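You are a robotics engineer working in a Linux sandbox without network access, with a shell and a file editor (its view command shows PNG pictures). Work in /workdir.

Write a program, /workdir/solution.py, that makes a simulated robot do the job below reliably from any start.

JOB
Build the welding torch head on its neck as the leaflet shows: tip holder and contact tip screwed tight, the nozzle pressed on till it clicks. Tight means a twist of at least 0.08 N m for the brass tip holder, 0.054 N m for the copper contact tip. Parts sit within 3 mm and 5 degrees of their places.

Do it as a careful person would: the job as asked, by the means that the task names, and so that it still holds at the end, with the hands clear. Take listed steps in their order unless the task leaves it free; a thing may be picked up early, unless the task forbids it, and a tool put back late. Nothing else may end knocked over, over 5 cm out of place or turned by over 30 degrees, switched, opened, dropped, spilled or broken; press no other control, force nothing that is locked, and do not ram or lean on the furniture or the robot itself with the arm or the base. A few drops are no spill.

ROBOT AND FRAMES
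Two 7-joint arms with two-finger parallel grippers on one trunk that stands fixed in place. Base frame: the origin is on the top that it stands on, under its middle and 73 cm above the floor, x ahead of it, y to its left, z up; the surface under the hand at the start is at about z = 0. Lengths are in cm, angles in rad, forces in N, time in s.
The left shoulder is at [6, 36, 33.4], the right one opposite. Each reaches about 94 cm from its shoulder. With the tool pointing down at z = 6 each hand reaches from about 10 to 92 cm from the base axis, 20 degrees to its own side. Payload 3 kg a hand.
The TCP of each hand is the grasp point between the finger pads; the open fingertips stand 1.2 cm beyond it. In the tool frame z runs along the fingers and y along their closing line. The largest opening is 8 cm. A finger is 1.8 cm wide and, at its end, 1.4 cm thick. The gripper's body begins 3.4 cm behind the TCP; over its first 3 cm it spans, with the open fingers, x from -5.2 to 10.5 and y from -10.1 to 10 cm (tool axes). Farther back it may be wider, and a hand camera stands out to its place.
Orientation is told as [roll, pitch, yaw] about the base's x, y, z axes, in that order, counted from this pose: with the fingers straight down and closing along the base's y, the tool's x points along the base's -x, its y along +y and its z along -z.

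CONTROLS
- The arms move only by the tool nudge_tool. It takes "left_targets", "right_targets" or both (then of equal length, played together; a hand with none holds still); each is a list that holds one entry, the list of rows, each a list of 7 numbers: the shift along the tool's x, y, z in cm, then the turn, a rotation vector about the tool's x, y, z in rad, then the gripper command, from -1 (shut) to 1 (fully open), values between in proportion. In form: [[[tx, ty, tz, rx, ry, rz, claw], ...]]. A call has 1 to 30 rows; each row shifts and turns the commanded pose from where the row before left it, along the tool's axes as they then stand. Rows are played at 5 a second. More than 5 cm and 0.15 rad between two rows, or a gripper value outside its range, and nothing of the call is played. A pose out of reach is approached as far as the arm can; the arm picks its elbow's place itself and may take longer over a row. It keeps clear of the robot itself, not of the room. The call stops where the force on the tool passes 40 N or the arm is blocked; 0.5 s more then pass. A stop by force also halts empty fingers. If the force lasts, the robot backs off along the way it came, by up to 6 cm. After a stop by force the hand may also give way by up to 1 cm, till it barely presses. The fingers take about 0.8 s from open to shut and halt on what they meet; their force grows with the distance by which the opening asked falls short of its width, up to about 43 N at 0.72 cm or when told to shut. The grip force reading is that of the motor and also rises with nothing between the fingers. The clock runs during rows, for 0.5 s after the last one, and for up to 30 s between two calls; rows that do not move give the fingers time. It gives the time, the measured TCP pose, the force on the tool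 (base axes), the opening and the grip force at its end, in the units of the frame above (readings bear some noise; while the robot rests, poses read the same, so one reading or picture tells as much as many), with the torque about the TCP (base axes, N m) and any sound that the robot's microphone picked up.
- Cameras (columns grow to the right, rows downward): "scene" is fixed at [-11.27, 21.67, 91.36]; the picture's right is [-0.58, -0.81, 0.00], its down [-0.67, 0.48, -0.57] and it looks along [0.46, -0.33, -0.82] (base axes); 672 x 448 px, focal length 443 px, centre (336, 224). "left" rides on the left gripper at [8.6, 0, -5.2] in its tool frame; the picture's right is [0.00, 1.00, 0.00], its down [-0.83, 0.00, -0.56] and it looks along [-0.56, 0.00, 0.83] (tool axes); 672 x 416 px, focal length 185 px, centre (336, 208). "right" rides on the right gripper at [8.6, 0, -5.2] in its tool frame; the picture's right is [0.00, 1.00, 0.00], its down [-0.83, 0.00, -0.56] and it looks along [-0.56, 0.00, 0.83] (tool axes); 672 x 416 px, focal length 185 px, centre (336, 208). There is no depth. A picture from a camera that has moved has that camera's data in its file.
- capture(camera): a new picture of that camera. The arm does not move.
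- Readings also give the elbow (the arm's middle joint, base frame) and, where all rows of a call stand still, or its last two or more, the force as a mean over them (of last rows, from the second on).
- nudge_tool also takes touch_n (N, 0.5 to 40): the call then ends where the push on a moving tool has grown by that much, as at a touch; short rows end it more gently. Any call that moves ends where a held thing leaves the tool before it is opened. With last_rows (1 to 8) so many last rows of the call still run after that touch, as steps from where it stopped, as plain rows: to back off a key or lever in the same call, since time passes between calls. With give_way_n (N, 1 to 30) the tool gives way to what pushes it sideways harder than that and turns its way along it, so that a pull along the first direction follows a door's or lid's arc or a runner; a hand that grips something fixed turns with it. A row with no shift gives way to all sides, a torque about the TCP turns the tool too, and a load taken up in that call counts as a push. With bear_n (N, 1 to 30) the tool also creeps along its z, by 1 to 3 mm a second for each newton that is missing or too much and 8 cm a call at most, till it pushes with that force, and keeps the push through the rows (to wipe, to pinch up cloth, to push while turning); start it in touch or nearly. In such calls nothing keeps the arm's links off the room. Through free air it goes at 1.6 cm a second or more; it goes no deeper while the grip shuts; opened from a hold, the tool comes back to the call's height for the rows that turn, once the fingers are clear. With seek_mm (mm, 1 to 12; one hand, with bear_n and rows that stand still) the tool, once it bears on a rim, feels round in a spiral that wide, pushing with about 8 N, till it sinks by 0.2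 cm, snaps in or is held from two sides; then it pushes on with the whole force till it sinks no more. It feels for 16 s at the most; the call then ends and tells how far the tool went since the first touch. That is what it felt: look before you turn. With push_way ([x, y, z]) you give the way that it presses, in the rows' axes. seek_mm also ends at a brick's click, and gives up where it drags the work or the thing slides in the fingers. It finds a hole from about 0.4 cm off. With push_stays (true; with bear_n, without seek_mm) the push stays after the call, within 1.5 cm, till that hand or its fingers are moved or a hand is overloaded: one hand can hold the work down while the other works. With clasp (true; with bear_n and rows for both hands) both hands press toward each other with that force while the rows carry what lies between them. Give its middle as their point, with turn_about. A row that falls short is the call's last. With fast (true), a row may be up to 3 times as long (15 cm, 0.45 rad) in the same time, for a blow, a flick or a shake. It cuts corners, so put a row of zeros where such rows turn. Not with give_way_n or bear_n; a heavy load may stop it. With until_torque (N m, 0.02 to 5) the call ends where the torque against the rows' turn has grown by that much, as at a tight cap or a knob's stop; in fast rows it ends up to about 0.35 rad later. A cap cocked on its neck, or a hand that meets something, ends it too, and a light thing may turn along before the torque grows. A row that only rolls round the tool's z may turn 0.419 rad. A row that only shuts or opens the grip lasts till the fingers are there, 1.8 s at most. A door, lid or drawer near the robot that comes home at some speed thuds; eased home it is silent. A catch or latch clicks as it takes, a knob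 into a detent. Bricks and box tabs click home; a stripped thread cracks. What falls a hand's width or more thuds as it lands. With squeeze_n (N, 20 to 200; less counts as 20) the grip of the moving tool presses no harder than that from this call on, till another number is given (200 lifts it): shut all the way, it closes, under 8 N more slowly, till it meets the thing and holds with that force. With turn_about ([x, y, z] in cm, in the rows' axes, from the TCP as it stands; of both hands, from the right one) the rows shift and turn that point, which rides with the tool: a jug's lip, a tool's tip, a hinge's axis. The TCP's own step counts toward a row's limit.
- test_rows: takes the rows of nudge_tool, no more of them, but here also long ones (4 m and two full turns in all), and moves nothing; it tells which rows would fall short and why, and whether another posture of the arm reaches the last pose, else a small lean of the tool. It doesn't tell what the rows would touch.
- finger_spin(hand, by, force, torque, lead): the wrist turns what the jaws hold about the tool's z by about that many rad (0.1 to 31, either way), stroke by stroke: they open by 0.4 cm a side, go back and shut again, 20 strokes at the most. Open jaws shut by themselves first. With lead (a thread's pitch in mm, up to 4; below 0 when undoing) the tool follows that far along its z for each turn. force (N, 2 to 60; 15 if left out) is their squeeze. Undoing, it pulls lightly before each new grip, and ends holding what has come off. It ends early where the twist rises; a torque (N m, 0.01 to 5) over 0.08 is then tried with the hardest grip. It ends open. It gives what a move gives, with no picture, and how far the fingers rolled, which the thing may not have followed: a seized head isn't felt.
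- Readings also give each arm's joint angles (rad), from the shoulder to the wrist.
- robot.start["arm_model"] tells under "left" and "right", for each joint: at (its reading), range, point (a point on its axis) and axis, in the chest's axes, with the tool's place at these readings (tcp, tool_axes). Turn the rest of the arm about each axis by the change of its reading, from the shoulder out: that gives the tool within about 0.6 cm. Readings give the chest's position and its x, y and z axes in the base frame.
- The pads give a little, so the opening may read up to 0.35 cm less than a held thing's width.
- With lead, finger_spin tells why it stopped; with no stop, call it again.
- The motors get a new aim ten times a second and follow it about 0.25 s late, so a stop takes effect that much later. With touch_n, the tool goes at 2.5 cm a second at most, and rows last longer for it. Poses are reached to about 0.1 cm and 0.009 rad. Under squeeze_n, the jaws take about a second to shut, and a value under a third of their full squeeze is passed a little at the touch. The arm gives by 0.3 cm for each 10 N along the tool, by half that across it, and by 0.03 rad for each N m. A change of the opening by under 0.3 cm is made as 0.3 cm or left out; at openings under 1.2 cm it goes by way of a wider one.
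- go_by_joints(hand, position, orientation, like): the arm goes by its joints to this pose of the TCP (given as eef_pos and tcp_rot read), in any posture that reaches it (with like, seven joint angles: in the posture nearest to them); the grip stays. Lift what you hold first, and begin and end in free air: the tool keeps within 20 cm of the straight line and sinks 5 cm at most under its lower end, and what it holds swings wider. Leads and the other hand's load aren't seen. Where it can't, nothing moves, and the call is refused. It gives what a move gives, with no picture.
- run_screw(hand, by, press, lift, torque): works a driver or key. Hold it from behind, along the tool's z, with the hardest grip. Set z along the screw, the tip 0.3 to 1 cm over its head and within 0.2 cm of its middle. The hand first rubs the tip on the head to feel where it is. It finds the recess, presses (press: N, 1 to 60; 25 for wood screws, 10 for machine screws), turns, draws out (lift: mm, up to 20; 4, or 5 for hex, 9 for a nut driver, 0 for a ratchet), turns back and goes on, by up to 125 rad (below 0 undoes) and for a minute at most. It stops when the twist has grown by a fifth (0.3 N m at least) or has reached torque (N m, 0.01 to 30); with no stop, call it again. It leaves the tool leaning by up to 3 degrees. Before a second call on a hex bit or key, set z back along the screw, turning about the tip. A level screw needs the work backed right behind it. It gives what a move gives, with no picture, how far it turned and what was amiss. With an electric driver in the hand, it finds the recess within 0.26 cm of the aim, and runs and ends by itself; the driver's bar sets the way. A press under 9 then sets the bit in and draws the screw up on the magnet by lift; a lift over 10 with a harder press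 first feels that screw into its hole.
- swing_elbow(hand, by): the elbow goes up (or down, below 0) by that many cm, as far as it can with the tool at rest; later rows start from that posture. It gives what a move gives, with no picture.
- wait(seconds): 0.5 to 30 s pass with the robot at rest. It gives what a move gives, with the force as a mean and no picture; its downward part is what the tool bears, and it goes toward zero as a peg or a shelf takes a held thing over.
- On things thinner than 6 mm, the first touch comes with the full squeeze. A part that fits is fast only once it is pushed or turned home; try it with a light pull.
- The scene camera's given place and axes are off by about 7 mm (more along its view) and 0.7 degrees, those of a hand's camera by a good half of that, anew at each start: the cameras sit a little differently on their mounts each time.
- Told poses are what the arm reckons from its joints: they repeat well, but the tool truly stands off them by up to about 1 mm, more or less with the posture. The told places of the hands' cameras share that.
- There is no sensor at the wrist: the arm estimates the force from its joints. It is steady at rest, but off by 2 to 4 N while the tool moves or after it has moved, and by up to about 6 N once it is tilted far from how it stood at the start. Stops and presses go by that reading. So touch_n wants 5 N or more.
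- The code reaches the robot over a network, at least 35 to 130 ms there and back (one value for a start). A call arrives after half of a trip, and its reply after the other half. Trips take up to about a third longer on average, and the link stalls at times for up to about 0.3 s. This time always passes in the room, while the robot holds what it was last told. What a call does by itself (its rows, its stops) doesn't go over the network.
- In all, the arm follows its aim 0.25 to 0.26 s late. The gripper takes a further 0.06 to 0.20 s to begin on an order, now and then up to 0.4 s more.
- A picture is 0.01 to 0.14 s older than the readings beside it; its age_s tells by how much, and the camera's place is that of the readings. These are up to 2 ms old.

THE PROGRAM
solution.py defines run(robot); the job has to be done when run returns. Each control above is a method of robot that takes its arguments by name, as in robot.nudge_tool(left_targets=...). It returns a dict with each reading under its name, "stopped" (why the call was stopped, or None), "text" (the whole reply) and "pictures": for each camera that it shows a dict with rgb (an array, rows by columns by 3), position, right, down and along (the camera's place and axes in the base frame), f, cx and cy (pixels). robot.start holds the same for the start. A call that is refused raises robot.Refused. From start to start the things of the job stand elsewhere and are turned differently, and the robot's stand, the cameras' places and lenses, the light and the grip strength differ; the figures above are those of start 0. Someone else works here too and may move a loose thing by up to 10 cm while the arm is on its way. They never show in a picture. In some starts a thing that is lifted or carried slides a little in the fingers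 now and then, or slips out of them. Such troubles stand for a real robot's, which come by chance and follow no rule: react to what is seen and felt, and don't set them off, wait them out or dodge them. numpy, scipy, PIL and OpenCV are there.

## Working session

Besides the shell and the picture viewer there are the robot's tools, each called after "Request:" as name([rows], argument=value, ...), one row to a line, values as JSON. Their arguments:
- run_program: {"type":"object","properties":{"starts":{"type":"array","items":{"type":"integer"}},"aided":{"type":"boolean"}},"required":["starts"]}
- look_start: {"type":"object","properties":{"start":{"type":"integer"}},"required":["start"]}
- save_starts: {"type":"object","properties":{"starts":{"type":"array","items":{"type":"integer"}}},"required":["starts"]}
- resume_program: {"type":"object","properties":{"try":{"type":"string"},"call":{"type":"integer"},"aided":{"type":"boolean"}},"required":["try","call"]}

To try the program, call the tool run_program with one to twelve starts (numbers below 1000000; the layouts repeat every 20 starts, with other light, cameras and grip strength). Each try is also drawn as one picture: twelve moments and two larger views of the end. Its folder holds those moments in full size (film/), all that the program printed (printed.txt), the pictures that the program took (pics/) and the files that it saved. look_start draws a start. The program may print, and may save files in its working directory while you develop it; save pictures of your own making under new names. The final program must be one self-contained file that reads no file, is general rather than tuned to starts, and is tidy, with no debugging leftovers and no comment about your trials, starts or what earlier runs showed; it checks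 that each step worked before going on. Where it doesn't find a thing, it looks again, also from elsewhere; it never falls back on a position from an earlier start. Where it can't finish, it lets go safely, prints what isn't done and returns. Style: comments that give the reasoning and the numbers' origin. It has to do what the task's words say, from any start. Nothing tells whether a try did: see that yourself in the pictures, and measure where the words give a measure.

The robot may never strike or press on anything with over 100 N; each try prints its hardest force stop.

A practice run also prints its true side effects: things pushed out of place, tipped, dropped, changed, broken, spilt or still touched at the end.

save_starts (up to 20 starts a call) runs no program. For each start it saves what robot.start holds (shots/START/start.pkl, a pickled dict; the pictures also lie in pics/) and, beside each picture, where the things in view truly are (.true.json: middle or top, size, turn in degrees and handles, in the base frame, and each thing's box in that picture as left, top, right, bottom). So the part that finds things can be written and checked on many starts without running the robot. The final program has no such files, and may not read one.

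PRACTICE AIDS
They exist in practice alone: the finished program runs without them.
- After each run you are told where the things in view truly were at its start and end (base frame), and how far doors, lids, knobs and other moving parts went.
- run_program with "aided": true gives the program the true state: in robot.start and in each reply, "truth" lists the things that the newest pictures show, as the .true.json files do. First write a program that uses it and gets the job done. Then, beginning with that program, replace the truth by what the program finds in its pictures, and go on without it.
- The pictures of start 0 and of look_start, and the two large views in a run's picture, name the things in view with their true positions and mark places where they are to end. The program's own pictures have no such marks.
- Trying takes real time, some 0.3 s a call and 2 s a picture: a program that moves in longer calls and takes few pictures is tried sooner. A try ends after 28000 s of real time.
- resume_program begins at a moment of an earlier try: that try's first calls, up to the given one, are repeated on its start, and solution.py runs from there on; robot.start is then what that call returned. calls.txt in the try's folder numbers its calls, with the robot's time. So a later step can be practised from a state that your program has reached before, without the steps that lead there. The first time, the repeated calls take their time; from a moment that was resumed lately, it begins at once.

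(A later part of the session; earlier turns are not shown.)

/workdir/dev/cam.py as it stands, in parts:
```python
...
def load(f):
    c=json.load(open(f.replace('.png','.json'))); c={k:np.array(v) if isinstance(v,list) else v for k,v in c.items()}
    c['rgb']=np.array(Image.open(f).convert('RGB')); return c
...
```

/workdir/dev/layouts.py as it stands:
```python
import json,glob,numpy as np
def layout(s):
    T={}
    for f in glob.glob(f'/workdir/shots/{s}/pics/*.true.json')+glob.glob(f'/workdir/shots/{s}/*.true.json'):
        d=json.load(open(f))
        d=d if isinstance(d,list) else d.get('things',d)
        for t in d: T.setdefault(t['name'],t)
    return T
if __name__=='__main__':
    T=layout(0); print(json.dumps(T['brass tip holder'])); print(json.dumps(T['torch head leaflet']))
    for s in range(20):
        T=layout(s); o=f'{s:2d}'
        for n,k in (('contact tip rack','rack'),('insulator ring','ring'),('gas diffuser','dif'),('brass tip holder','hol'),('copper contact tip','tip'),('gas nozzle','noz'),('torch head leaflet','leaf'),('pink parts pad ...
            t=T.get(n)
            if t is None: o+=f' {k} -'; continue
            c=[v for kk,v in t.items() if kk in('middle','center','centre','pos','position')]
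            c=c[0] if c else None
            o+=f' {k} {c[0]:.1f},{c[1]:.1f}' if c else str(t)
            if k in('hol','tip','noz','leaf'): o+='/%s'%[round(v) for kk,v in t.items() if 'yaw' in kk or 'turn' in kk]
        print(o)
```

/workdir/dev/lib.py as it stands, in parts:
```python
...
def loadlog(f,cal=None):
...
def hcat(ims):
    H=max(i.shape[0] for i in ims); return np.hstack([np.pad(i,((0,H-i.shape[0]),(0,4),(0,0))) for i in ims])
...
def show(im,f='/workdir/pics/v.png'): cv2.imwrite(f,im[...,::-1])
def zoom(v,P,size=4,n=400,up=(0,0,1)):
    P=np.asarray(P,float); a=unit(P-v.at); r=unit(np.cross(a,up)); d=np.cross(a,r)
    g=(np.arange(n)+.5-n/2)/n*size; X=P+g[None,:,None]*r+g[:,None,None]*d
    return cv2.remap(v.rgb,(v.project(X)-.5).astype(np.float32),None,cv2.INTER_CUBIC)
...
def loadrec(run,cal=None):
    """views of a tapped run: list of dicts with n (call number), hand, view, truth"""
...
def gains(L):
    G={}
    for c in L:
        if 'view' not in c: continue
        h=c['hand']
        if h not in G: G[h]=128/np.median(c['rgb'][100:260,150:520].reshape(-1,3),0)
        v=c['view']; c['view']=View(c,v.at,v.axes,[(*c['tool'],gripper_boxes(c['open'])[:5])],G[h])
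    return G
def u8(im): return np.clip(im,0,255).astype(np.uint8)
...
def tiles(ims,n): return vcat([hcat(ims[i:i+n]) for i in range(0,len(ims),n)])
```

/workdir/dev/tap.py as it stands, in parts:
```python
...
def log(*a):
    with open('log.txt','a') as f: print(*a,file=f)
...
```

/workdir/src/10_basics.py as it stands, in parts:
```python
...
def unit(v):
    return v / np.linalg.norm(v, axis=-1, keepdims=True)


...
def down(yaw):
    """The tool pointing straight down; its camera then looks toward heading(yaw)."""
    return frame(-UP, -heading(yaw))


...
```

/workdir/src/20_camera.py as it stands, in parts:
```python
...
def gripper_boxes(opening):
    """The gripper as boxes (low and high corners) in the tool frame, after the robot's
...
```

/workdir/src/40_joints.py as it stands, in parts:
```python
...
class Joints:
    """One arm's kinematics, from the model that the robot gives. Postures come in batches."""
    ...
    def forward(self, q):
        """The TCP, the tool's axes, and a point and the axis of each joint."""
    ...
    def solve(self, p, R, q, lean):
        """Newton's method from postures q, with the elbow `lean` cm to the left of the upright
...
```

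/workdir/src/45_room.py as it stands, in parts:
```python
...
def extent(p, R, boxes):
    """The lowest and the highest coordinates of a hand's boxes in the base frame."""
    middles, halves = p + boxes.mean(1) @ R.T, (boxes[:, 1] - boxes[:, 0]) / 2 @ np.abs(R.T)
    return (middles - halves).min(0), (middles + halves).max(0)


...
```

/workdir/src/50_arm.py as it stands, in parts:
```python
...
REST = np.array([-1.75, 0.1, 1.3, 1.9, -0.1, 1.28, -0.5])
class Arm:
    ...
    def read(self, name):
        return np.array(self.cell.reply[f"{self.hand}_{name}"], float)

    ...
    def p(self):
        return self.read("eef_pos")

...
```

View /workdir/start0/pics/000_scene.png

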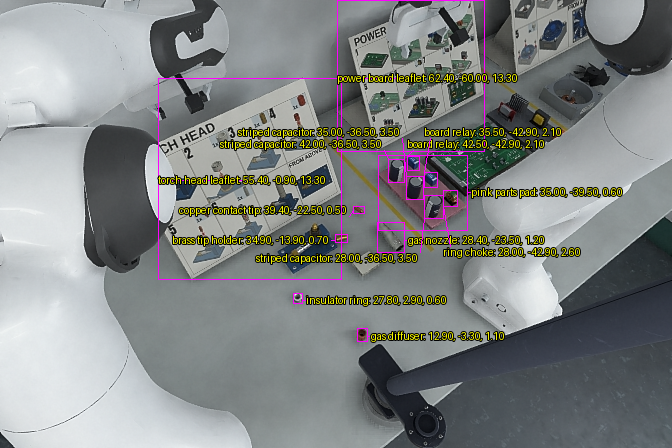

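```bash
cd /workdir; python3 dev/layouts.py; python3 - <<'E'
import sys; sys.path.insert(0,'dev')
from layouts import layout
import json
T=layout(12)
for k,v in T.items(): print(json.dumps(v)[:260])
E
```

```text
{"name": "brass tip holder", "centre": [34.9, -13.9, 0.7], "size": [1.4, 1.4, 2.6], "yaw": 74.0, "tilt": 90, "foot_top_z": [0.0, 1.4], "box": [335, 234, 347, 242]}
{"name": "torch head leaflet", "centre": [55.4, -0.9, 13.3], "size": [42.0, 19.3, 26.5], "yaw": -89.0, "tilt": 0, "foot_top_z": [0.0, 26.5], "box": [158, 78, 341, 279]}
 0 rack - ring 27.8,2.9 dif 12.9,-3.3 hol 34.9,-13.9/[74] tip 39.4,-22.5/[16] noz 28.4,-23.5/[87] leaf 55.4,-0.9/[-89] pad 35.0,-39.5
 1 rack - ring 15.1,6.8 dif 25.4,4.5 hol 37.4,-1.3/[62] tip 16.5,19.8/[110] noz 32.3,-17.7/[-12] leaf 54.0,-2.3/[-90] pad 30.0,-34.5
 2 rack - ring 30.5,1.2 dif 42.2,-4.6 hol 41.3,8.7/[-170] tip 36.4,4.9/[145] noz 23.5,2.0/[180] leaf 60.4,2.8/[-87] pad 35.0,-39.5
 3 rack 26.0,0.5 ring 35.2,-5.9 dif 27.0,-7.7 hol 35.0,24.9/[-82] tip 44.6,4.2/[16] noz 19.5,-5.5/[-11] leaf 60.0,8.1/[-84] pad 35.0,-24.5
 4 rack - ring 11.8,14.5 dif 23.8,23.0 hol 20.2,-21.3/[-152] tip 40.9,5.7/[39] noz 34.7,15.1/[-48] leaf 56.0,1.5/[-90] pad -
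 5 rack 26.0,5.5 ring 18.1,2.1 dif 31.3,34.5 hol 24.6,20.3/[-61] tip 29.6,16.7/[170] noz 18.6,10.3/[1] leaf 53.4,20.9/[-92] pad 35.0,-19.5
 6 rack - ring 18.1,-2.2 dif 27.9,-10.0 hol 24.9,7.8/[-111] tip 24.3,2.1/[-138] noz 14.2,7.3/[-34] leaf 52.9,5.3/[-86] pad -
 7 rack - ring 26.9,-8.0 dif 25.9,-13.6 hol 24.9,5.7/[-171] tip 40.1,-9.3/[135] noz 32.9,10.6/[45] leaf 57.5,-8.5/[-91] pad 30.0,-39.5
 8 rack - ring 36.9,-5.9 dif 29.0,-22.3 hol 33.2,-14.2/[9] tip 20.8,-24.9/[144] noz 13.2,1.7/[147] leaf 53.0,1.5/[-93] pad 30.0,-39.5
 9 rack - ring 37.8,-5.6 dif 30.3,-15.3 hol 35.6,-15.8/[11] tip 27.7,-11.1/[177] noz 22.6,0.0/[-77] leaf 54.3,-5.9/[-93] pad 30.0,-39.5
10 rack - ring 34.7,23.9 dif 25.8,-3.8 hol 24.4,22.4/[-123] tip 40.7,1.9/[-86] noz 13.8,19.3/[30] leaf 57.8,14.4/[-99] pad 35.0,-19.5
11 rack 26.0,-4.5 ring 12.5,6.6 dif 37.0,-9.6 hol 42.4,11.4/[169] tip 32.5,21.0/[-84] noz 21.1,6.8/[135] leaf 58.7,-6.0/[-92] pad 35.0,-29.5
12 rack - ring 37.2,12.8 dif 32.3,-10.4 hol 23.7,6.5/[41] tip - noz 20.9,0.0/[118] leaf 52.9,2.2/[-96] pad -
13 rack - ring 29.7,11.8 dif 20.8,12.1 hol 24.9,4.1/[-175] tip 18.8,-13.0/[82] noz 34.5,-4.6/[-118] leaf 54.4,15.5/[-98] pad 30.0,-29.5
14 rack - ring 19.0,-8.4 dif 31.3,-1.7 hol 43.1,11.7/[159] tip 29.1,-14.4/[-144] noz 23.4,6.1/[-34] leaf 59.1,5.5/[-89] pad 35.0,-29.5
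15 rack - ring 23.2,10.5 dif 41.9,8.8 hol 25.4,-8.3/[74] tip 20.4,-9.1/[-127] noz 45.2,-13.7/[-62] leaf 61.5,-3.9/[-89] pad 35.0,-39.5
16 rack 26.0,-4.5 ring 33.3,12.8 dif 43.2,-7.1 hol 43.5,-13.4/[93] tip 28.8,5.9/[-26] noz 21.7,3.0/[-86] leaf 58.2,3.8/[-91] pad 35.0,-29.5
17 rack 26.0,0.5 ring 22.0,6.4 dif 43.9,-1.4 hol 27.8,24.8/[175] tip 27.5,8.9/[120] noz 16.0,-8.3/[75] leaf 61.1,3.4/[-87] pad 35.0,-24.5
18 rack 26.0,-4.5 ring 38.5,13.7 dif 39.4,20.6 hol 34.9,-4.4/[-113] tip 26.9,7.1/[22] noz 18.0,7.7/[167] leaf 58.2,-3.6/[-91] pad 35.0,-29.5
19 rack 26.0,5.5 ring 21.7,35.7 dif 30.9,13.8 hol 31.6,6.8/[-180] tip 38.8,-3.2/[119] noz 12.9,5.8/[30] leaf 58.7,17.1/[-95] pad 35.0,-19.5
{"name": "insulator ring", "centre": [37.2, 12.8, 0.6], "size": [2.0, 1.9, 1.2], "yaw": 124.0, "tilt": 0, "foot_top_z": [0.0, 1.2], "box": [289, 228, 298, 237]}
{"name": "gas diffuser", "centre": [32.3, -10.4, 1.1], "size": [2.0, 1.9, 2.2], "yaw": -24.0, "tilt": 0, "foot_top_z": [0.0, 2.2], "box": [385, 245, 394, 256]}
{"name": "brass tip holder", "centre": [23.7, 6.5, 0.7], "size": [1.4, 1.4, 2.6], "yaw": 41.0, "tilt": 90, "foot_top_z": [0.0, 1.4], "box": [312, 281, 323, 293]}
{"name": "gas nozzle", "centre": [20.9, 0.0, 1.2], "size": [2.5, 2.4, 7.8], "yaw": 118.0, "tilt": 90, "foot_top_z": [0.0, 2.4], "box": [334, 281, 359, 316]}
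{"name": "torch head leaflet", "centre": [52.9, 2.2, 13.3], "size": [42.0, 19.3, 26.5], "yaw": -96.0, "tilt": 0, "foot_top_z": [0.0, 26.5], "box": [238, 84, 439, 218]}
{"name": "striped capacitor", "centre": [37.0, -31.5, 3.5], "size": [3.5, 3.5, 5.5], "yaw": -90.0, "tilt": 0, "foot_top_z": [0.7, 6.2], "box": [469, 217, 490, 239]}
```

```bash
cd /workdir; for f in p2 p3 p4 p5 p6 p7 p8 p9 p10; do echo "## $f"; cat dev/$f.py; done | cut -c1-260 | head -120
```

```text
## p2
def job(robot,b):
    N=np.array([37,12,0.]); Z=np.array([0,0,1.]); h='right'; l='left'
    b.go(h,N+Z*20)
    a=np.radians(-123); c=np.array([24.4,22.4,0]); g=c-hd(a)*(1.3-0.38); R=Rm(yaw=a)
    b.jump(h,g+Z*18,R); b.go(h,g+Z*10,claw=W(3.5))
    for k in range(2):
        t=truth(tr(b,h,'holder'),'holder')
        a=np.radians(t['yaw']); c=np.r_[t['centre'][:2],0]; g=c-hd(a)*(1.3-0.38); R=Rm(yaw=a)
        if np.linalg.norm((b.pose(h)[0]-g)[:2])>1: b.go(h,b.pose(h)[0]*[1,1,0]+Z*18); b.jump(h,g+Z*18,R)
        b.go(h,g+Z*5,R)
    b.go(h,g+Z*1.35); b.cap(h,'holder')
    b.grip(h,-1,squeeze_n=25); b.go(h,g+Z*18); b.cap(h,'heldA')
    H=np.array([36,0,22.]); RA=frame([0,1,-1],[0,-1,-1]); RB=frame([0,-1,-1],[0,1,-1])
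    b.jump(h,H,RA); b.go(h,H,RA); b.cap(h,'heldA')
    G=H+RA@[-2.3,0,0.65]
    b.jump(l,[34,24,30],Rm()); b.cap(l,'cal'); b.grip(l,0); b.cap(l,'cal'); b.grip(l,-0.7); b.cap(l,'cal'); b.grip(l,W(3.5))
    b.jump(l,G-RB[:,2]*7,RB)
    for d in (6,3,0):
        b.go(l,G-RB[:,2]*d,RB); tr(b,l,'holder')
    b.cap(h,'heldA')
    b.grip(l,-1,squeeze_n=25); b.cap(l,'both'); b.grip(h,W(3.5)); b.cap(l,'heldB')
    b.go(h,H-RA[:,2]*3); b.cap(h,'other'); b.go(h,H-RA[:,2]*7); tr(b,l,'holder'); b.go(h,[38,-40,36],still=0)
    b.jump(l,N+Z*20,Rm(yaw=-0.5)); b.go(l,N+Z*12.2); tr(b,l,'holder','ring')
## p3
def job(robot,b):
    N=np.array([37,12,0.]); h='right'; l='left'
    b.go(h,b.pose(h)[0]*[1,1,0]+Z*18); c=np.array([24,13.2,0])
    b.jump(h,c+Z*18,Rm(yaw=np.radians(217))); b.go(h,c+Z*4); b.cap(h,'holder');  b.go(h,c+Z*18)
    pick_hand(b,h,l,c,np.radians(37),2.6,0.38,0.7,3.5,'holder')
    b.jump(l,N+Z*20,Rm(yaw=-0.5)); b.go(l,N+Z*12.2); tr(b,l,'holder','ring')
## p4
def job(robot,b):
    N=np.array([37,12,0.]); h='right'; l='left'; b.claw[l]=-1
    b.go(l,N+[0,0.06,10.5],touch_n=6,step=0.2,still=0); st(b,l); tr(b,l,'holder')
    spin(b,l,by=3,force=25,torque=0.1,lead=1.25); tr(b,l,'holder')
    spin(b,l,by=31,force=25,torque=0.1,lead=1.25); tr(b,l,'holder')
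    spin(b,l,by=31,force=25,torque=0.1,lead=1.25); tr(b,l,'holder')
## p5
def job(robot,b):
    N=np.array([37,12,0.]); h='right'; l='left'; b.claw[l]=W(2.2)
    b.go(l,N+[0,0.06,10.6]); 
    for T in (0.1,0.12,0.16,0.2,0.25,0.3,0.4,0.6):
        spin(b,l,by=1.5,force=25,torque=T,lead=1.25); tr(b,l,'holder')
## p6
def job(robot,b):
    N=np.array([37,12,0.]); h='right'; l='left'; b.claw[l]=W(2.2)
    b.go(l,N+Z*22); b.park(l)
    c=np.array([25.8,-3.8,0]); R=Rm(yaw=1.5)
    b.jump(h,c+Z*18,R); b.go(h,c+Z*6,claw=W(4)); tr(b,h,'diff'); b.go(h,c+Z*2.0)
    b.grip(h,-1,squeeze_n=20); b.go(h,c+Z*18); b.cap(h,'held')
    b.go(h,N+Z*18,Rm(yaw=0.5)); b.go(h,N+Z*13.3); tr(b,h,'diff')
    b.go(h,N+Z*10.0,touch_n=6,step=0.3,still=0); st(b,h); tr(b,h,'diff')
    b.grip(h,W(3.5)); b.go(h,N+Z*14); tr(b,h,'diff'); b.go(h,N+Z*20)
    # tip: end to end, turned 15 deg
    c=np.array([40.7,1.9,0]); R=Rm(yaw=np.radians(169))
    b.jump(h,c+[-5,0,20],R); b.go(h,c+Z*16,claw=W(4.6)); b.go(h,c+Z*5); tr(b,h,'contact tip'); b.go(h,c+Z*1.35); st(b,h)
    b.grip(h,-1,squeeze_n=20); b.cap(h,'ends'); b.go(h,c+Z*18); tr(b,h,'contact tip')
    c=np.array([26,-2.5,0]); b.go(h,c+Z*18,Rm(yaw=np.radians(100))); b.go(h,c+Z*1.35); b.grip(h,W(4.6)); b.go(h,c+Z*5); tr(b,h,'contact tip'); b.go(h,c+Z*18)
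## p7
def job(robot,b):
    N=np.array([37,12,0.]); h='right'; l='left'
    J=Joints(MODEL[0],l); p=np.array([46,59,40.]); R=down(0.5)
    Q,ok=J.solve(p,R,np.array([[-1.8,.2,1.3,2.,0,1.1,0]]),np.array([7.])); log(Q,ok)
    b.r=robot.go_by_joints(hand=l,position=list(p),orientation=list(rpy(R)),like=list(Q[0])); log(b.r['left_joint angles'])
    c=np.array([13.8,19.3,0]); R=Rm(yaw=np.radians(120))
    b.jump(h,c+Z*16,R); b.go(h,c+Z*6,claw=W(4.6)); tr(b,h,'nozzle'); b.go(h,c+Z*1.4); b.grip(h,-1,squeeze_n=25); b.go(h,c+Z*16)
    c=np.array([19,-3,0]); b.go(h,c+Z*16,Rm(yaw=np.radians(100))); b.go(h,c+Z*1.4); b.grip(h,W(4.6)); b.go(h,c+Z*6); tr(b,h,'nozzle'); b.go(h,c+Z*16)
    pick_hand(b,h,l,np.array([25.9,-2.5,0]),np.radians(206),3.1,0.62,0.5,3,'contact tip',zt=1.3,gap=2.3)
    b.jump(l,N+Z*20,Rm(yaw=-0.5)); b.go(l,N+Z*14.3); tr(b,l,'contact tip')
    b.go(l,N+[0,0,12.5],touch_n=6,step=0.2,still=0); st(b,l); tr(b,l,'contact tip')
## p8
def job(robot,b):
    N=np.array([37,12,0.]); h='right'; l='left'; b.claw[l]=-1
    for k in range(4):
        spin(b,l,by=31,force=20,torque=0.08,lead=1.0); tr(b,l,'contact tip')
        if b.r['stopped']: break
    b.go(l,N+Z*12.9)
    spin(b,l,by=2,force=25,torque=0.09,lead=1.0); tr(b,l,'contact tip')
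    b.grip(l,W(4)); b.go(l,N+Z*16); b.cap(l,'stack'); b.go(l,N+Z*24); h,l=l,h
    pick_hand(b,h,l,np.array([19,-3,0]),np.radians(-79),7.8,2.0,1.23,4.6,'nozzle',zt=1.4,gap=2.9,sq=40)
    b.jump(l,N+Z*26,Rm(yaw=0.5)); b.go(l,N+Z*18.6); tr(b,l,'nozzle')
    b.go(l,N+Z*10,touch_n=6,step=0.3,still=0); st(b,l); tr(b,l,'nozzle')
## p9
def job(robot,b):
    N=np.array([37,12,0.]); l='right'; b.claw[l]=-1
    for z in (13.1,12.8,12.3,11.8,11.3,11.0,10.8,10.6,10.4,10.2,10.0,9.8):
        b.go(l,N+Z*z,step=0.2,still=2); st(b,l)
        if b.r['stopped']: break
    tr(b,l,'nozzle')
    b.go(l,b.pose(l)[0]+Z*0.9,step=0.2); st(b,l); tr(b,l,'nozzle')
## p10
def job(robot,b):
    N=np.array([37,12,0.]); l='left'; b.claw[l]=W(1.7)
    b.go(l,N+Z*12.4,squeeze_n=200)
    for T in (0.03,0.045,0.06,0.07,0.08,0.1):
        spin(b,l,by=-0.6,force=40,torque=T,lead=-1.0); tr(b,l,'contact tip')
        if not b.r['stopped']: break
    for T in (0.08,0.1,0.13,0.16,0.2,0.25,0.3):
        spin(b,l,by=1.5,force=40,torque=T,lead=1.0); tr(b,l,'contact tip')
```

```bash
cd /workdir; cat dev/head.py | cut -c1-240; grep -n "pick_hand" -A22 dev/_h.py | cut -c1-240 | head -50; for r in 013 014 016 017 018 019 020 021; do echo == $r; grep -i -E "spin|twist|snap|heard" runs/${r}_start10/log.txt 2>/dev/null | cut -c1-260 | head -8; done
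```

```text
def run(robot):
    b=B(robot); MODEL[0]=robot.start if 'arm_model' in robot.start else MODEL[0]
    try: job(robot,b)
    finally: b.save()
def W(w): return w/4-1
def hd(a): return np.array([np.cos(a),np.sin(a),0.])
def tr(b,c,*names):
    r=b.cap(c,'tr')
    for n in names:
        t=truth(r,n); log('  truth',n,t and (t['centre'],t.get('yaw'),t.get('tilt')))
    return r
Z=np.array([0,0,1.])
def pick_hand(b,h,l,c,a,L,sA,r,w,name,zt=1.35,gap=2.3,sq=25):
    g=c-hd(a)*(L/2-sA); R=Rm(yaw=a)
    b.jump(h,g+Z*18,R); b.go(h,g+Z*5,R,claw=W(w)); b.cap(h,name)
    b.go(h,g+Z*zt); b.cap(h,name)
    b.grip(h,-1,squeeze_n=sq); b.go(h,g+Z*18); b.cap(h,'heldA')
    H=np.array([36,0,22.]); RA=frame([0,1,-1],[0,-1,-1]); RB=frame([0,-1,-1],[0,1,-1])
    if h=='left': RA,RB=RB,RA
    b.jump(h,H,RA); b.go(h,H,RA); b.cap(h,'heldA')
    G=H+RA@[-gap,0,zt-r]
    b.grip(l,W(w)); b.jump(l,G-RB[:,2]*6,RB)
    for d in (5,2.5,0):
        b.go(l,G-RB[:,2]*d,RB); tr(b,l,name)
    b.cap(h,'heldA')
    b.grip(l,-1,squeeze_n=sq); b.cap(l,'both'); b.grip(h,W(w)); b.cap(l,'heldB')
    b.go(h,H-RA[:,2]*3); b.cap(h,'other'); b.go(h,H-RA[:,2]*7); tr(b,l,name); b.go(h,[38,-40 if h=='right' else 45,36],still=0)
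def short(r): return ' | '.join(x for x in r['text'].split('\n') if not x.startswith(('left','right','chest','t:')))
def st(b,l): log('   p',b.r[l+'_eef_pos'],b.r[l+'_tcp_rot'],'F',b.r[l+'_wrist_force'],'T',b.r[l+'_ft_torque'],'op',b.r[l+'_opening'],'t',b.r['t'],short(b.r))
def spin(b,l,**k):
    b.r=b.robot.finger_spin(hand=l,**k); b.claw[l]=W(b.r[l+'_opening']); log('spin',k,{k:v for k,v in b.r.items() if not k.startswith(('left','right','chest','text','truth','pict'))}); st(b,l)
== 013
spin {'by': 3, 'force': 25, 'torque': 0.1, 'lead': 1.25} {'stopped': None, 't': 100.6, 'fingers rolled': 3.002, 'strokes': 2}
spin {'by': 31, 'force': 25, 'torque': 0.1, 'lead': 1.25} {'stopped': None, 't': 161.2, 'fingers rolled': 16.057, 'strokes': 6}
spin {'by': 31, 'force': 25, 'torque': 0.1, 'lead': 1.25} {'stopped': 'the twist at the wrist rose to the torque asked for', 't': 196.4, 'fingers rolled': 5.463, 'strokes': 4}
   p [37.03, 12.07, 11.07] [0.007, -0.007, -2.836] F [-1.4, 2.6, -0.7] T [-0.27, -0.12, 0.13] op 2.22 t 196.4 fingers rolled: 5.463 | strokes: 4 | stopped: the twist at the wrist rose to the torque asked for
== 014
spin {'by': 1.5, 'force': 25, 'torque': 0.1, 'lead': 1.25} {'stopped': 'the twist at the wrist rose to the torque asked for', 't': 210.0, 'fingers rolled': 0.14, 'strokes': 2}
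   p [37.05, 12.06, 10.61] [0.0, -0.009, -3.025] F [0.0, 1.7, -0.2] T [-0.25, 0.02, 0.09] op 2.22 t 210.0 fingers rolled: 0.14 | strokes: 2 | stopped: the twist at the wrist rose to the torque asked for
spin {'by': 1.5, 'force': 25, 'torque': 0.12, 'lead': 1.25} {'stopped': 'the twist at the wrist rose to the torque asked for', 't': 222.2, 'fingers rolled': 0.035, 'strokes': 2}
   p [37.01, 12.06, 10.6] [0.0, -0.007, 3.028] F [0.2, 3.1, 0.0] T [-0.27, 0.14, 0.06] op 2.2 t 222.2 fingers rolled: 0.035 | strokes: 2 | stopped: the twist at the wrist rose to the torque asked for
spin {'by': 1.5, 'force': 25, 'torque': 0.16, 'lead': 1.25} {'stopped': 'the twist at the wrist rose to the torque asked for', 't': 233.7, 'fingers rolled': 0.035, 'strokes': 2}
   p [37.04, 12.06, 10.61] [0.0, -0.005, 2.931] F [0.0, 2.7, -0.2] T [-0.22, -0.02, 0.04] op 2.22 t 233.7 fingers rolled: 0.035 | strokes: 2 | stopped: the twist at the wrist rose to the torque asked for
spin {'by': 1.5, 'force': 25, 'torque': 0.2, 'lead': 1.25} {'stopped': None, 't': 249.2, 'fingers rolled': 1.501, 'strokes': 2}
spin {'by': 1.5, 'force': 25, 'torque': 0.25, 'lead': 1.25} {'stopped': None, 't': 270.4, 'fingers rolled': 1.501, 'strokes': 2}
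== 016
== 017
== 018
== 019
spin {'by': 31, 'force': 20, 'torque': 0.08, 'lead': 1.0} {'stopped': None, 't': 375.3, 'fingers rolled': 19.024, 'strokes': 7}
spin {'by': 31, 'force': 20, 'torque': 0.08, 'lead': 1.0} {'stopped': 'the twist at the wrist rose to the torque asked for', 't': 417.2, 'fingers rolled': 5.445, 'strokes': 5}
   p [37.01, 12.08, 12.83] [-0.003, -0.021, -2.604] F [-1.6, 3.6, -0.6] T [-0.38, -0.14, 0.03] op 1.69 t 417.2 fingers rolled: 5.445 | strokes: 5 | stopped: the twist at the wrist rose to the torque asked for
spin {'by': 2, 'force': 25, 'torque': 0.09, 'lead': 1.0} {'stopped': 'the twist at the wrist rose to the torque asked for', 't': 446.9, 'fingers rolled': 1.065, 'strokes': 4}
   p [36.99, 12.05, 12.88] [-0.002, -0.026, -2.725] F [0.6, 3.4, -1.7] T [-0.3, 0.14, 0.03] op 1.72 t 446.9 fingers rolled: 1.065 | strokes: 4 | stopped: the twist at the wrist rose to the torque asked for
== 020
   p [37.03, 12.04, 10.61] [0.004, -0.002, 0.503] F [0.0, 3.3, 9.9] T [0.0, 0.15, 0.03] op 2.46 t 506.2 heard: snap
== 021
spin {'by': -0.6, 'force': 40, 'torque': 0.03, 'lead': -1.0} {'stopped': 'the twist at the wrist rose to the torque asked for', 't': 430.0, 'fingers rolled': 0.0, 'strokes': 2}
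   p [36.98, 12.03, 12.36] [-0.002, -0.021, -2.599] F [-0.9, 2.1, -0.7] T [-0.21, -0.03, 0.09] op 1.61 t 430.0 fingers rolled: 0.0 | strokes: 2 | stopped: the twist at the wrist rose to the torque asked for
spin {'by': -0.6, 'force': 40, 'torque': 0.045, 'lead': -1.0} {'stopped': 'the twist at the wrist rose to the torque asked for', 't': 441.9, 'fingers rolled': 0.0, 'strokes': 2}
   p [36.98, 12.04, 12.35] [0.002, -0.021, -2.597] F [-0.9, 3.1, -1.1] T [-0.34, -0.07, 0.0] op 1.61 t 441.9 fingers rolled: 0.0 | strokes: 2 | stopped: the twist at the wrist rose to the torque asked for
spin {'by': -0.6, 'force': 40, 'torque': 0.06, 'lead': -1.0} {'stopped': None, 't': 448.4, 'fingers rolled': -0.593, 'strokes': 1}
spin {'by': 1.5, 'force': 40, 'torque': 0.08, 'lead': 1.0} {'stopped': 'the twist at the wrist rose to the torque asked for', 't': 461.5, 'fingers rolled': 0.559, 'strokes': 2}
   p [36.98, 12.01, 12.34] [-0.007, -0.019, -2.11] F [-1.3, 2.4, -1.1] T [-0.3, -0.04, -0.04] op 1.67 t 461.5 fingers rolled: 0.559 | strokes: 2 | stopped: the twist at the wrist rose to the torque asked for
spin {'by': 1.5, 'force': 40, 'torque': 0.1, 'lead': 1.0} {'stopped': 'the twist at the wrist rose to the torque asked for', 't': 473.8, 'fingers rolled': 0.035, 'strokes': 2}
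```

```bash
cd /workdir; cat > dev/t13.py <<'E'
exec(open('/workdir/dev/lib.py').read())
L,E=loadrec('024_start60'); gains(L)
show(tiles([u8(L[i]['view'].rgb) for i in (2,7,3,8)],2))
for i in (2,7,3,8): print(L[i]['view'].at)
E
python3 dev/t13.py
```

```text
[19.598 -9.769 39.979]
[20.084 10.299 38.602]
[36.667  4.189 39.968]
[37.126 -3.684 38.762]
```

View /workdir/pics/v.png

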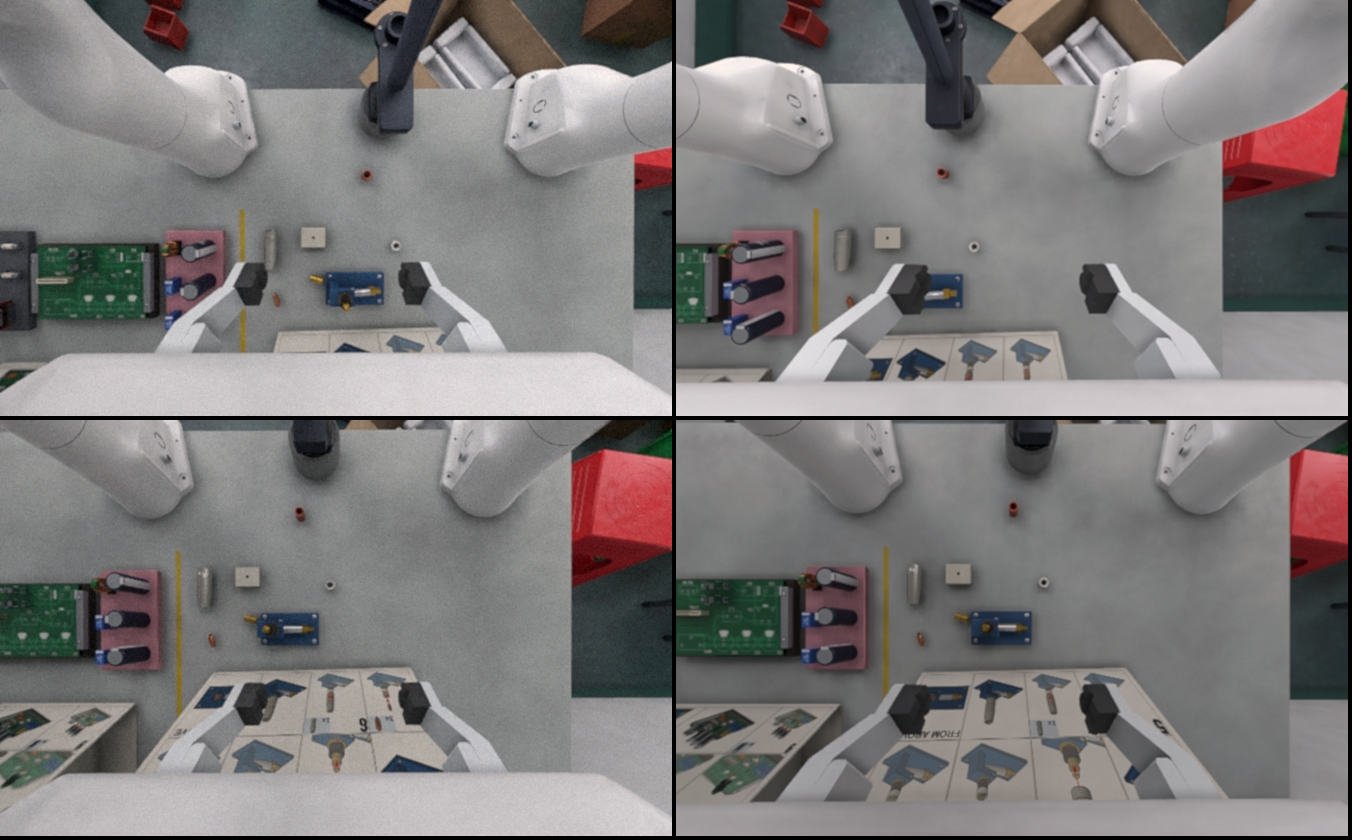

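```bash
cd /workdir; cat > dev/t13.py <<'E'
exec(open('/workdir/dev/lib.py').read())
L,E=loadrec('024_start60'); gains(L)
def ray(i,u,v):
    V=L[i]['view']; return V.at,unit(V.axes@np.r_[(np.array([u,v])-V.centre)/V.f,1])
def tri(*rs):
    A=sum(np.eye(3)-np.outer(d,d) for o,d in rs); b=sum((np.eye(3)-np.outer(d,d))@o for o,d in rs); return np.linalg.solve(A,b)
print(tri(ray(2,381,131),ray(7,252,127)),tri(ray(2,412,131),ray(7,287,127)))
print('pole foot',tri(ray(2,399,88),ray(7,268,83)))
def onz(i,u,v,z=0):
    o,d=ray(i,u,v); return o+d*(z-o[2])/d[2]
print('foot',onz(3,317,478-420),onz(3,293,455-420),onz(3,340,455-420))
print('base R',onz(3,152,518-420),onz(2,215,177),onz(2,257,148),'L',onz(3,487,517-420),onz(2,552,175),onz(2,506,146))
ims=[cv2.resize(u8(L[i]['view'].rgb)[0:190,x:x+200],None,fx=3,fy=3) for i,x in ((2,300),(7,170),(3,220))]
show(hcat(ims))
E
python3 dev/t13.py
```

```text
[ 7.37  -2.414 10.071] [7.125 2.824 9.512]
pole foot [ 0.942  0.256 10.735]
foot [4.656 0.07  0.   ] [-0.284 -5.073  0.   ] [-0.237  5.022  0.   ]
base R [ 13.088 -35.546   0.   ] [ 13.084 -35.717   0.   ] [  6.867 -26.651   0.   ] L [13.144 36.54   0.   ] [12.809 37.048  0.   ] [ 6.532 27.063  0.   ]
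```

View /workdir/pics/v.png

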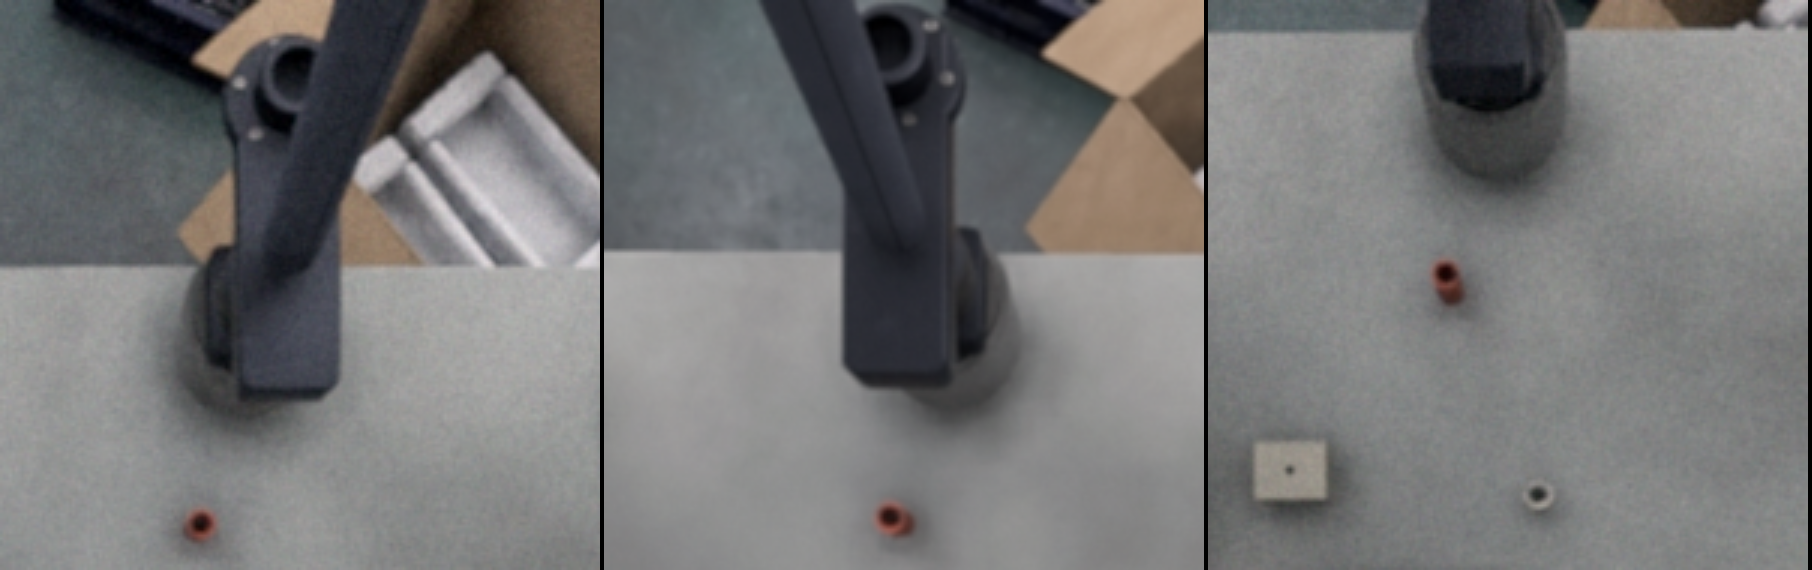

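```bash
cd /workdir; cat > dev/t14.py <<'E'
exec(open('/workdir/dev/lib.py').read())
import os
for r in ('009_start1','010_start10','011_start10','012_start10'):
    f=f'runs/{r}/log.pkl'
    if not os.path.exists(f): continue
    L=pickle.load(open(f,'rb'))
    print(r,[(i,c['hand'][0],c['tag'],round(c['tool'][0][2],1)) for i,c in enumerate(L) if c['hand']!='scene'])
E
python3 dev/t14.py | cut -c1-1500; cat dev/t5.py dev/t6.py | cut -c1-250
```

```text
009_start1 [(0, 'r', 'cal', np.float64(20.0)), (1, 'r', 'cal', np.float64(20.0)), (2, 'r', 'cal', np.float64(20.0)), (3, 'r', 'neck', np.float64(11.0)), (4, 'r', 'neck', np.float64(11.0)), (5, 'r', 'neck', np.float64(11.0)), (6, 'r', 'neck', np.float64(11.1)), (7, 'r', 'neck', np.float64(11.0)), (8, 'r', 'neckside', np.float64(10.5)), (9, 'r', 'neckside', np.float64(10.5)), (10, 'r', 'tip', np.float64(3.6)), (11, 'r', 'tip', np.float64(3.9)), (12, 'r', 'tip', np.float64(3.9)), (13, 'r', 'ring', np.float64(3.5)), (14, 'r', 'ring', np.float64(3.9)), (15, 'r', 'ring', np.float64(3.9)), (16, 'r', 'diff', np.float64(3.6)), (17, 'r', 'diff', np.float64(3.8)), (18, 'r', 'diff', np.float64(3.9)), (19, 'l', 'cal', np.float64(21.9)), (20, 'l', 'cal', np.float64(21.9)), (21, 'l', 'cal', np.float64(21.9)), (22, 'l', 'nozzle', np.float64(6.5)), (23, 'l', 'nozzle', np.float64(6.5))]
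010_start10 [(0, 'r', 'cal', np.float64(22.0)), (1, 'r', 'cal', np.float64(22.0)), (2, 'r', 'cal', np.float64(22.0)), (3, 'r', 'ring', np.float64(5.0)), (4, 'r', 'ring', np.float64(1.4)), (5, 'r', 'held', np.float64(16.0)), (6, 'r', 'held', np.float64(10.9)), (7, 'r', 'tr', np.float64(9.4)), (8, 'r', 'tr', np.float64(12.0)), (9, 'r', 'holder', np.float64(5.1)), (10, 'r', 'holder', np.float64(1.3)), (11, 'r', 'heldA', np.float64(18.0)), (12, 'r', 'heldA', np.float64(22.0)), (13, 'l', 'cal', np.float64(30.0)), (14, 'l', 'cal', np.float64(30.0)), (15, 'l', 'cal', np.float64(30.0))]
011_start10 [(0, 'r', 'tr', np.float64(10.0)), (1, 'r', 'tr', np.float64(5.0)), (2, 'r', 'holder', np.float64(1.3)), (3, 'r', 'heldA', np.float64(18.0)), (4, 'r', 'heldA', np.float64(22.0)), (5, 'l', 'cal', np.float64(30.0)), (6, 'l', 'cal', np.float64(30.0)), (7, 'l', 'cal', np.float64(30.0)), (8, 'l', 'tr', np.float64(27.3)), (9, 'l', 'tr', np.float64(25.3)), (10, 'l', 'tr', np.float64(23.2)), (11, 'r', 'heldA', np.float64(22.0)), (12, 'l', 'both', np.float64(23.2)), (13, 'l', 'heldB', np.float64(23.2)), (14, 'r', 'other', np.float64(24.1)), (15, 'l', 'tr', np.float64(23.2)), (16, 'l', 'tr', np.float64(12.3))]
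012_start10 [(0, 'r', 'holder', np.float64(4.0)), (1, 'r', 'holder', np.float64(5.0)), (2, 'r', 'holder', np.float64(1.3)), (3, 'r', 'heldA', np.float64(18.0)), (4, 'r', 'heldA', np.float64(22.0)), (5, 'l', 'tr', np.float64(26.7)), (6, 'l', 'tr', np.float64(24.9)), (7, 'l', 'tr', np.float64(23.2)), (8, 'r', 'heldA', np.float64(22.0)), (9, 'l', 'both', np.float64(23.2)), (10, 'l', 'heldB', np.float64(23.2)), (11, 'r', 'other', np.float64(24.1)), (12, 'l', 'tr', np.float64(23.2)), (13, 'l', 'tr', np.float64(12.2))]
exec(open('/workdir/dev/lib.py').read())
sys.path.insert(0,'dev'); from layouts import layout
ims=[]
for s in (55,43,45):
    L,E=loadrec(f'023_start{s}'); gains(L); V=[L[i]['view'] for i in (2,3,6,7)]
    lf=layout(s%20)['torch head leaflet']; a=np.radians(lf['yaw']+90); f0=np.array(lf['centre'])*[1,1,0]-9.65*heading(a)
    for v in V[1:]:
        im=u8(plane(v,f0,-heading(a+np.pi/2),-(UP+.70*heading(a)),(-22,22),(-18,4),S=10,grid=0)); ims.append(im)
show(tiles(ims,3))
exec(open('/workdir/dev/lib.py').read())
ims=[]
for s in (72,75,66,77):
    L,E=loadrec(f'024_start{s}'); gains(L); v=L[4]['view']
    ims.append(u8(v.rgb))
    ims.append(u8(plane(v,(0,0,0),(0,-1,0),(-1,0,0),(-60,20),(-85,-35),S=8,grid=5)))
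show(tiles(ims[:4],2))
```

```bash
cd /workdir; cat > dev/t14.py <<'E'
exec(open('/workdir/dev/lib.py').read())
L0,E=loadlog('runs/010_start10/log.pkl')
L1,_=loadlog('runs/011_start10/log.pkl',E); L2,_=loadlog('runs/012_start10/log.pkl',E)
ims=[]
for L,idx,P in ((L1,(0,1,2),(24.0,13.2,.7)),(L2,(0,1,2),(24,13.2,.7)),(L1,(8,9,10),(36,0.5,22)),(L2,(5,6,7),(36,0.5,22))):
    for i in idx:
        ims.append(u8(zoom(L[i]['view'],P,5,330,up=-L[i]['view'].axes[:,1])))
show(tiles(ims,6))
E
python3 dev/t14.py | cut -c1-1500
```

```text
left [-0.012  0.056 -0.369  0.    -0.002 -0.004] 0.96
right [-0.055  0.126  0.104  0.    -0.    -0.007] 0.96
left [-0.012  0.057 -0.369  0.    -0.002 -0.004] 0.97
```

View /workdir/pics/v.png

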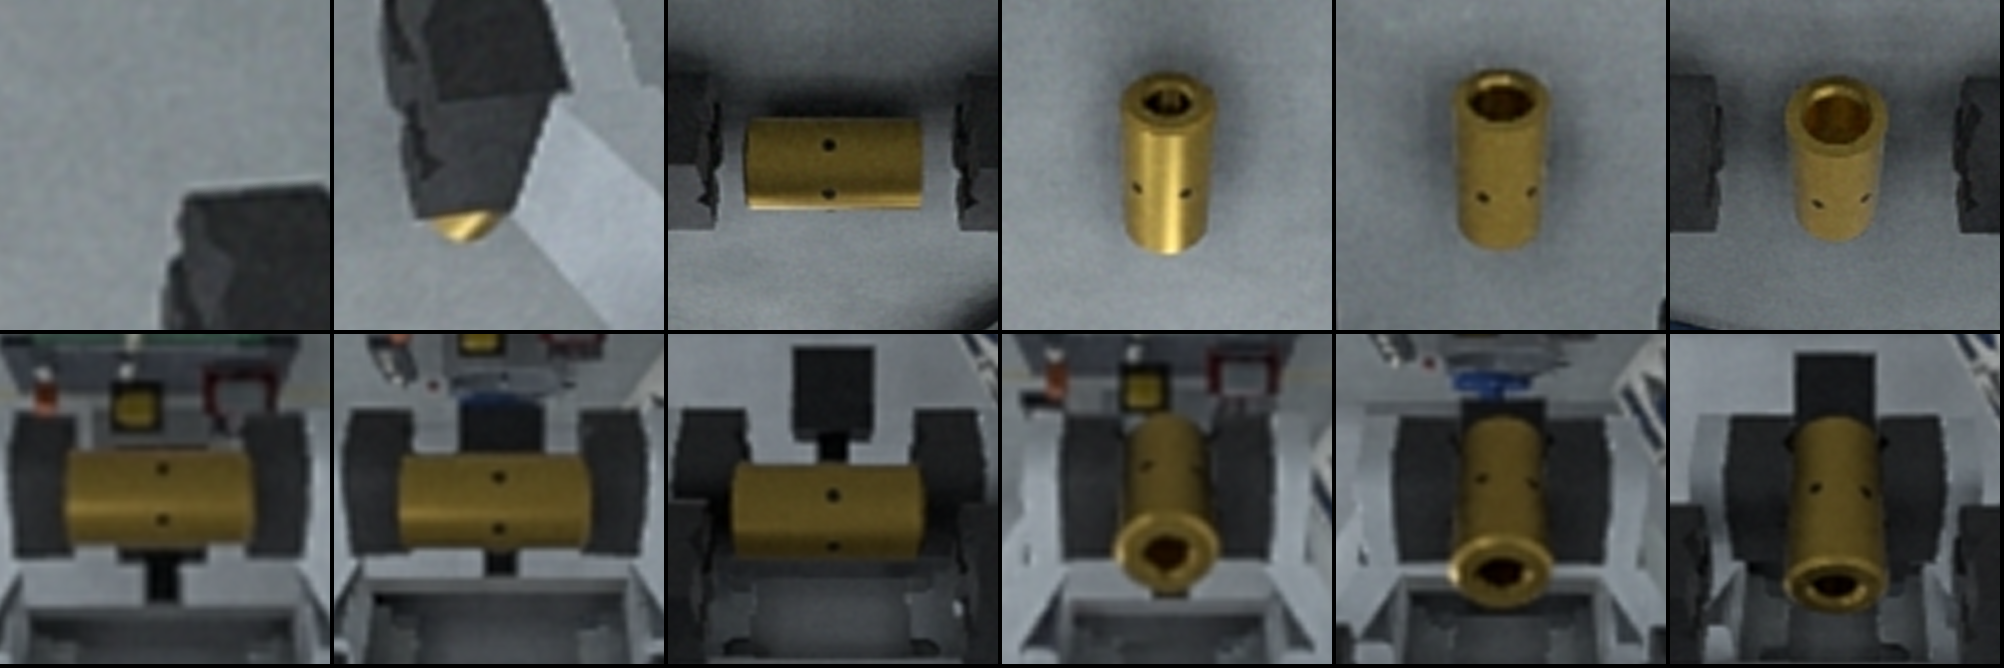

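```bash
cd /workdir; cat > dev/t15.py <<'E'
exec(open('/workdir/dev/lib.py').read())
S=[pickle.load(open(f'shots/{s}/start.pkl','rb')) for s in range(20)]
import os
S+=[pickle.load(open(f,'rb'))[0] for f in sorted(glob.glob('runs/02[34]*/rec.pkl'))]
for st in S:
    o=''
    for h in('left','right'):
        J=Joints(st,h); p=np.array(st[h+'_eef_pos']); q=np.array(st[h+'_joint angles'])
        p2=np.r_[min(p[0],42),p[1],35]; Q,ok=J.solve(p2,down(0),q[None],None)
        P,R,_,_=J.forward(Q[0]+np.linspace(0,1,17)[:,None]*(REST-Q[0]))
        ex=[extent(a,b,gripper_boxes(8)) for a,b in zip(P,R)]
        o+=f' {p.round(0)} {ok[0]*1} maxx {max(e[1][0] for e in ex):.0f} minz {P[:,2].min():.0f} |'
    print(o)
print(P[-1],R[-1])
E
python3 dev/t15.py
```

```text
 [64.  5. 30.] 1 maxx 67 minz 35 | [ 50. -47.  32.] 1 maxx 63 minz 34 |
 [52. 21. 38.] 1 maxx 66 minz 34 | [ 54. -17.  30.] 1 maxx 66 minz 34 |
 [48. 28. 37.] 1 maxx 65 minz 34 | [ 64. -27.  29.] 1 maxx 65 minz 34 |
 [53. 24. 30.] 1 maxx 65 minz 34 | [ 57. -15.  28.] 1 maxx 66 minz 34 |
 [57. 34. 29.] 1 maxx 64 minz 34 | [60. -6. 32.] 1 maxx 67 minz 35 |
 [37. 56. 33.] 1 maxx 62 minz 34 | [56.  6. 28.] 1 maxx 68 minz 35 |
 [48. 27. 31.] 1 maxx 65 minz 34 | [ 60. -18.  32.] 1 maxx 66 minz 34 |
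 [54. 14. 30.] 1 maxx 66 minz 34 | [ 58. -38.  30.] 1 maxx 64 minz 34 |
 [63. -0. 32.] 1 maxx 67 minz 35 | [ 46. -52.  34.] 1 maxx 63 minz 34 |
 [48.  8. 38.] 1 maxx 67 minz 34 | [ 49. -45.  29.] 1 maxx 63 minz 34 |
 [42. 37. 35.] 1 maxx 64 minz 34 | [58. -2. 32.] 1 maxx 68 minz 35 |
 [54. 38. 36.] 1 maxx 64 minz 34 | [ 55. -15.  32.] 1 maxx 66 minz 34 |
 [58. 25. 35.] 1 maxx 65 minz 34 | [ 63. -21.  38.] 1 maxx 66 minz 34 |
 [50. 29. 33.] 1 maxx 65 minz 34 | [ 57. -22.  36.] 1 maxx 66 minz 34 |
 [58. 26. 28.] 1 maxx 65 minz 34 | [ 60. -24.  30.] 1 maxx 65 minz 34 |
 [65. 27. 37.] 1 maxx 65 minz 34 | [ 60. -28.  33.] 1 maxx 65 minz 34 |
 [51. 23. 35.] 1 maxx 66 minz 34 | [ 52. -23.  32.] 1 maxx 66 minz 34 |
 [49. 35. 37.] 1 maxx 64 minz 34 | [ 54. -10.  32.] 1 maxx 67 minz 34 |
 [50. 45. 31.] 1 maxx 63 minz 34 | [59. -9. 29.] 1 maxx 67 minz 34 |
 [43. 36. 34.] 1 maxx 64 minz 34 | [52.  4. 32.] 1 maxx 69 minz 35 |
 [58. 25. 36.] 1 maxx 65 minz 34 | [ 54. -20.  38.] 1 maxx 66 minz 34 |
 [41. 45. 38.] 1 maxx 63 minz 34 | [57.  8. 34.] 1 maxx 69 minz 35 |
 [52.  2. 33.] 1 maxx 68 minz 35 | [ 41. -36.  33.] 1 maxx 64 minz 34 |
 [50. 44. 32.] 1 maxx 64 minz 34 | [49.  1. 28.] 1 maxx 68 minz 35 |
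 [60. 32. 32.] 1 maxx 65 minz 34 | [ 64. -29.  29.] 1 maxx 65 minz 34 |
 [60. 16. 30.] 1 maxx 66 minz 34 | [ 51. -22.  28.] 1 maxx 66 minz 34 |
 [42. 36. 35.] 1 maxx 64 minz 34 | [49.  1. 34.] 1 maxx 68 minz 35 |
 [55.  1. 35.] 1 maxx 68 minz 35 | [ 52. -44.  34.] 1 maxx 64 minz 34 |
 [62. 31. 33.] 1 maxx 65 minz 34 | [ 48. -21.  30.] 1 maxx 66 minz 33 |
 [44. 35. 34.] 1 maxx 64 minz 34 | [61. -6. 33.] 1 maxx 67 minz 35 |
 [59. 30. 28.] 1 maxx 65 minz 34 | [ 59. -28.  36.] 1 maxx 65 minz 34 |
 [61. -3. 35.] 1 maxx 68 minz 35 | [ 39. -40.  34.] 1 maxx 64 minz 34 |
 [56. 19. 28.] 1 maxx 66 minz 34 | [ 51. -26.  28.] 1 maxx 65 minz 34 |
 [50. 16. 29.] 1 maxx 66 minz 34 | [ 53. -22.  34.] 1 maxx 66 minz 34 |
 [52. 42. 28.] 1 maxx 64 minz 34 | [ 56. -13.  38.] 1 maxx 67 minz 34 |
[ 54.948 -62.136  37.782] [[-0.995 -0.083 -0.057]
 [-0.084  0.996  0.028]
 [ 0.055  0.033 -0.998]]
```

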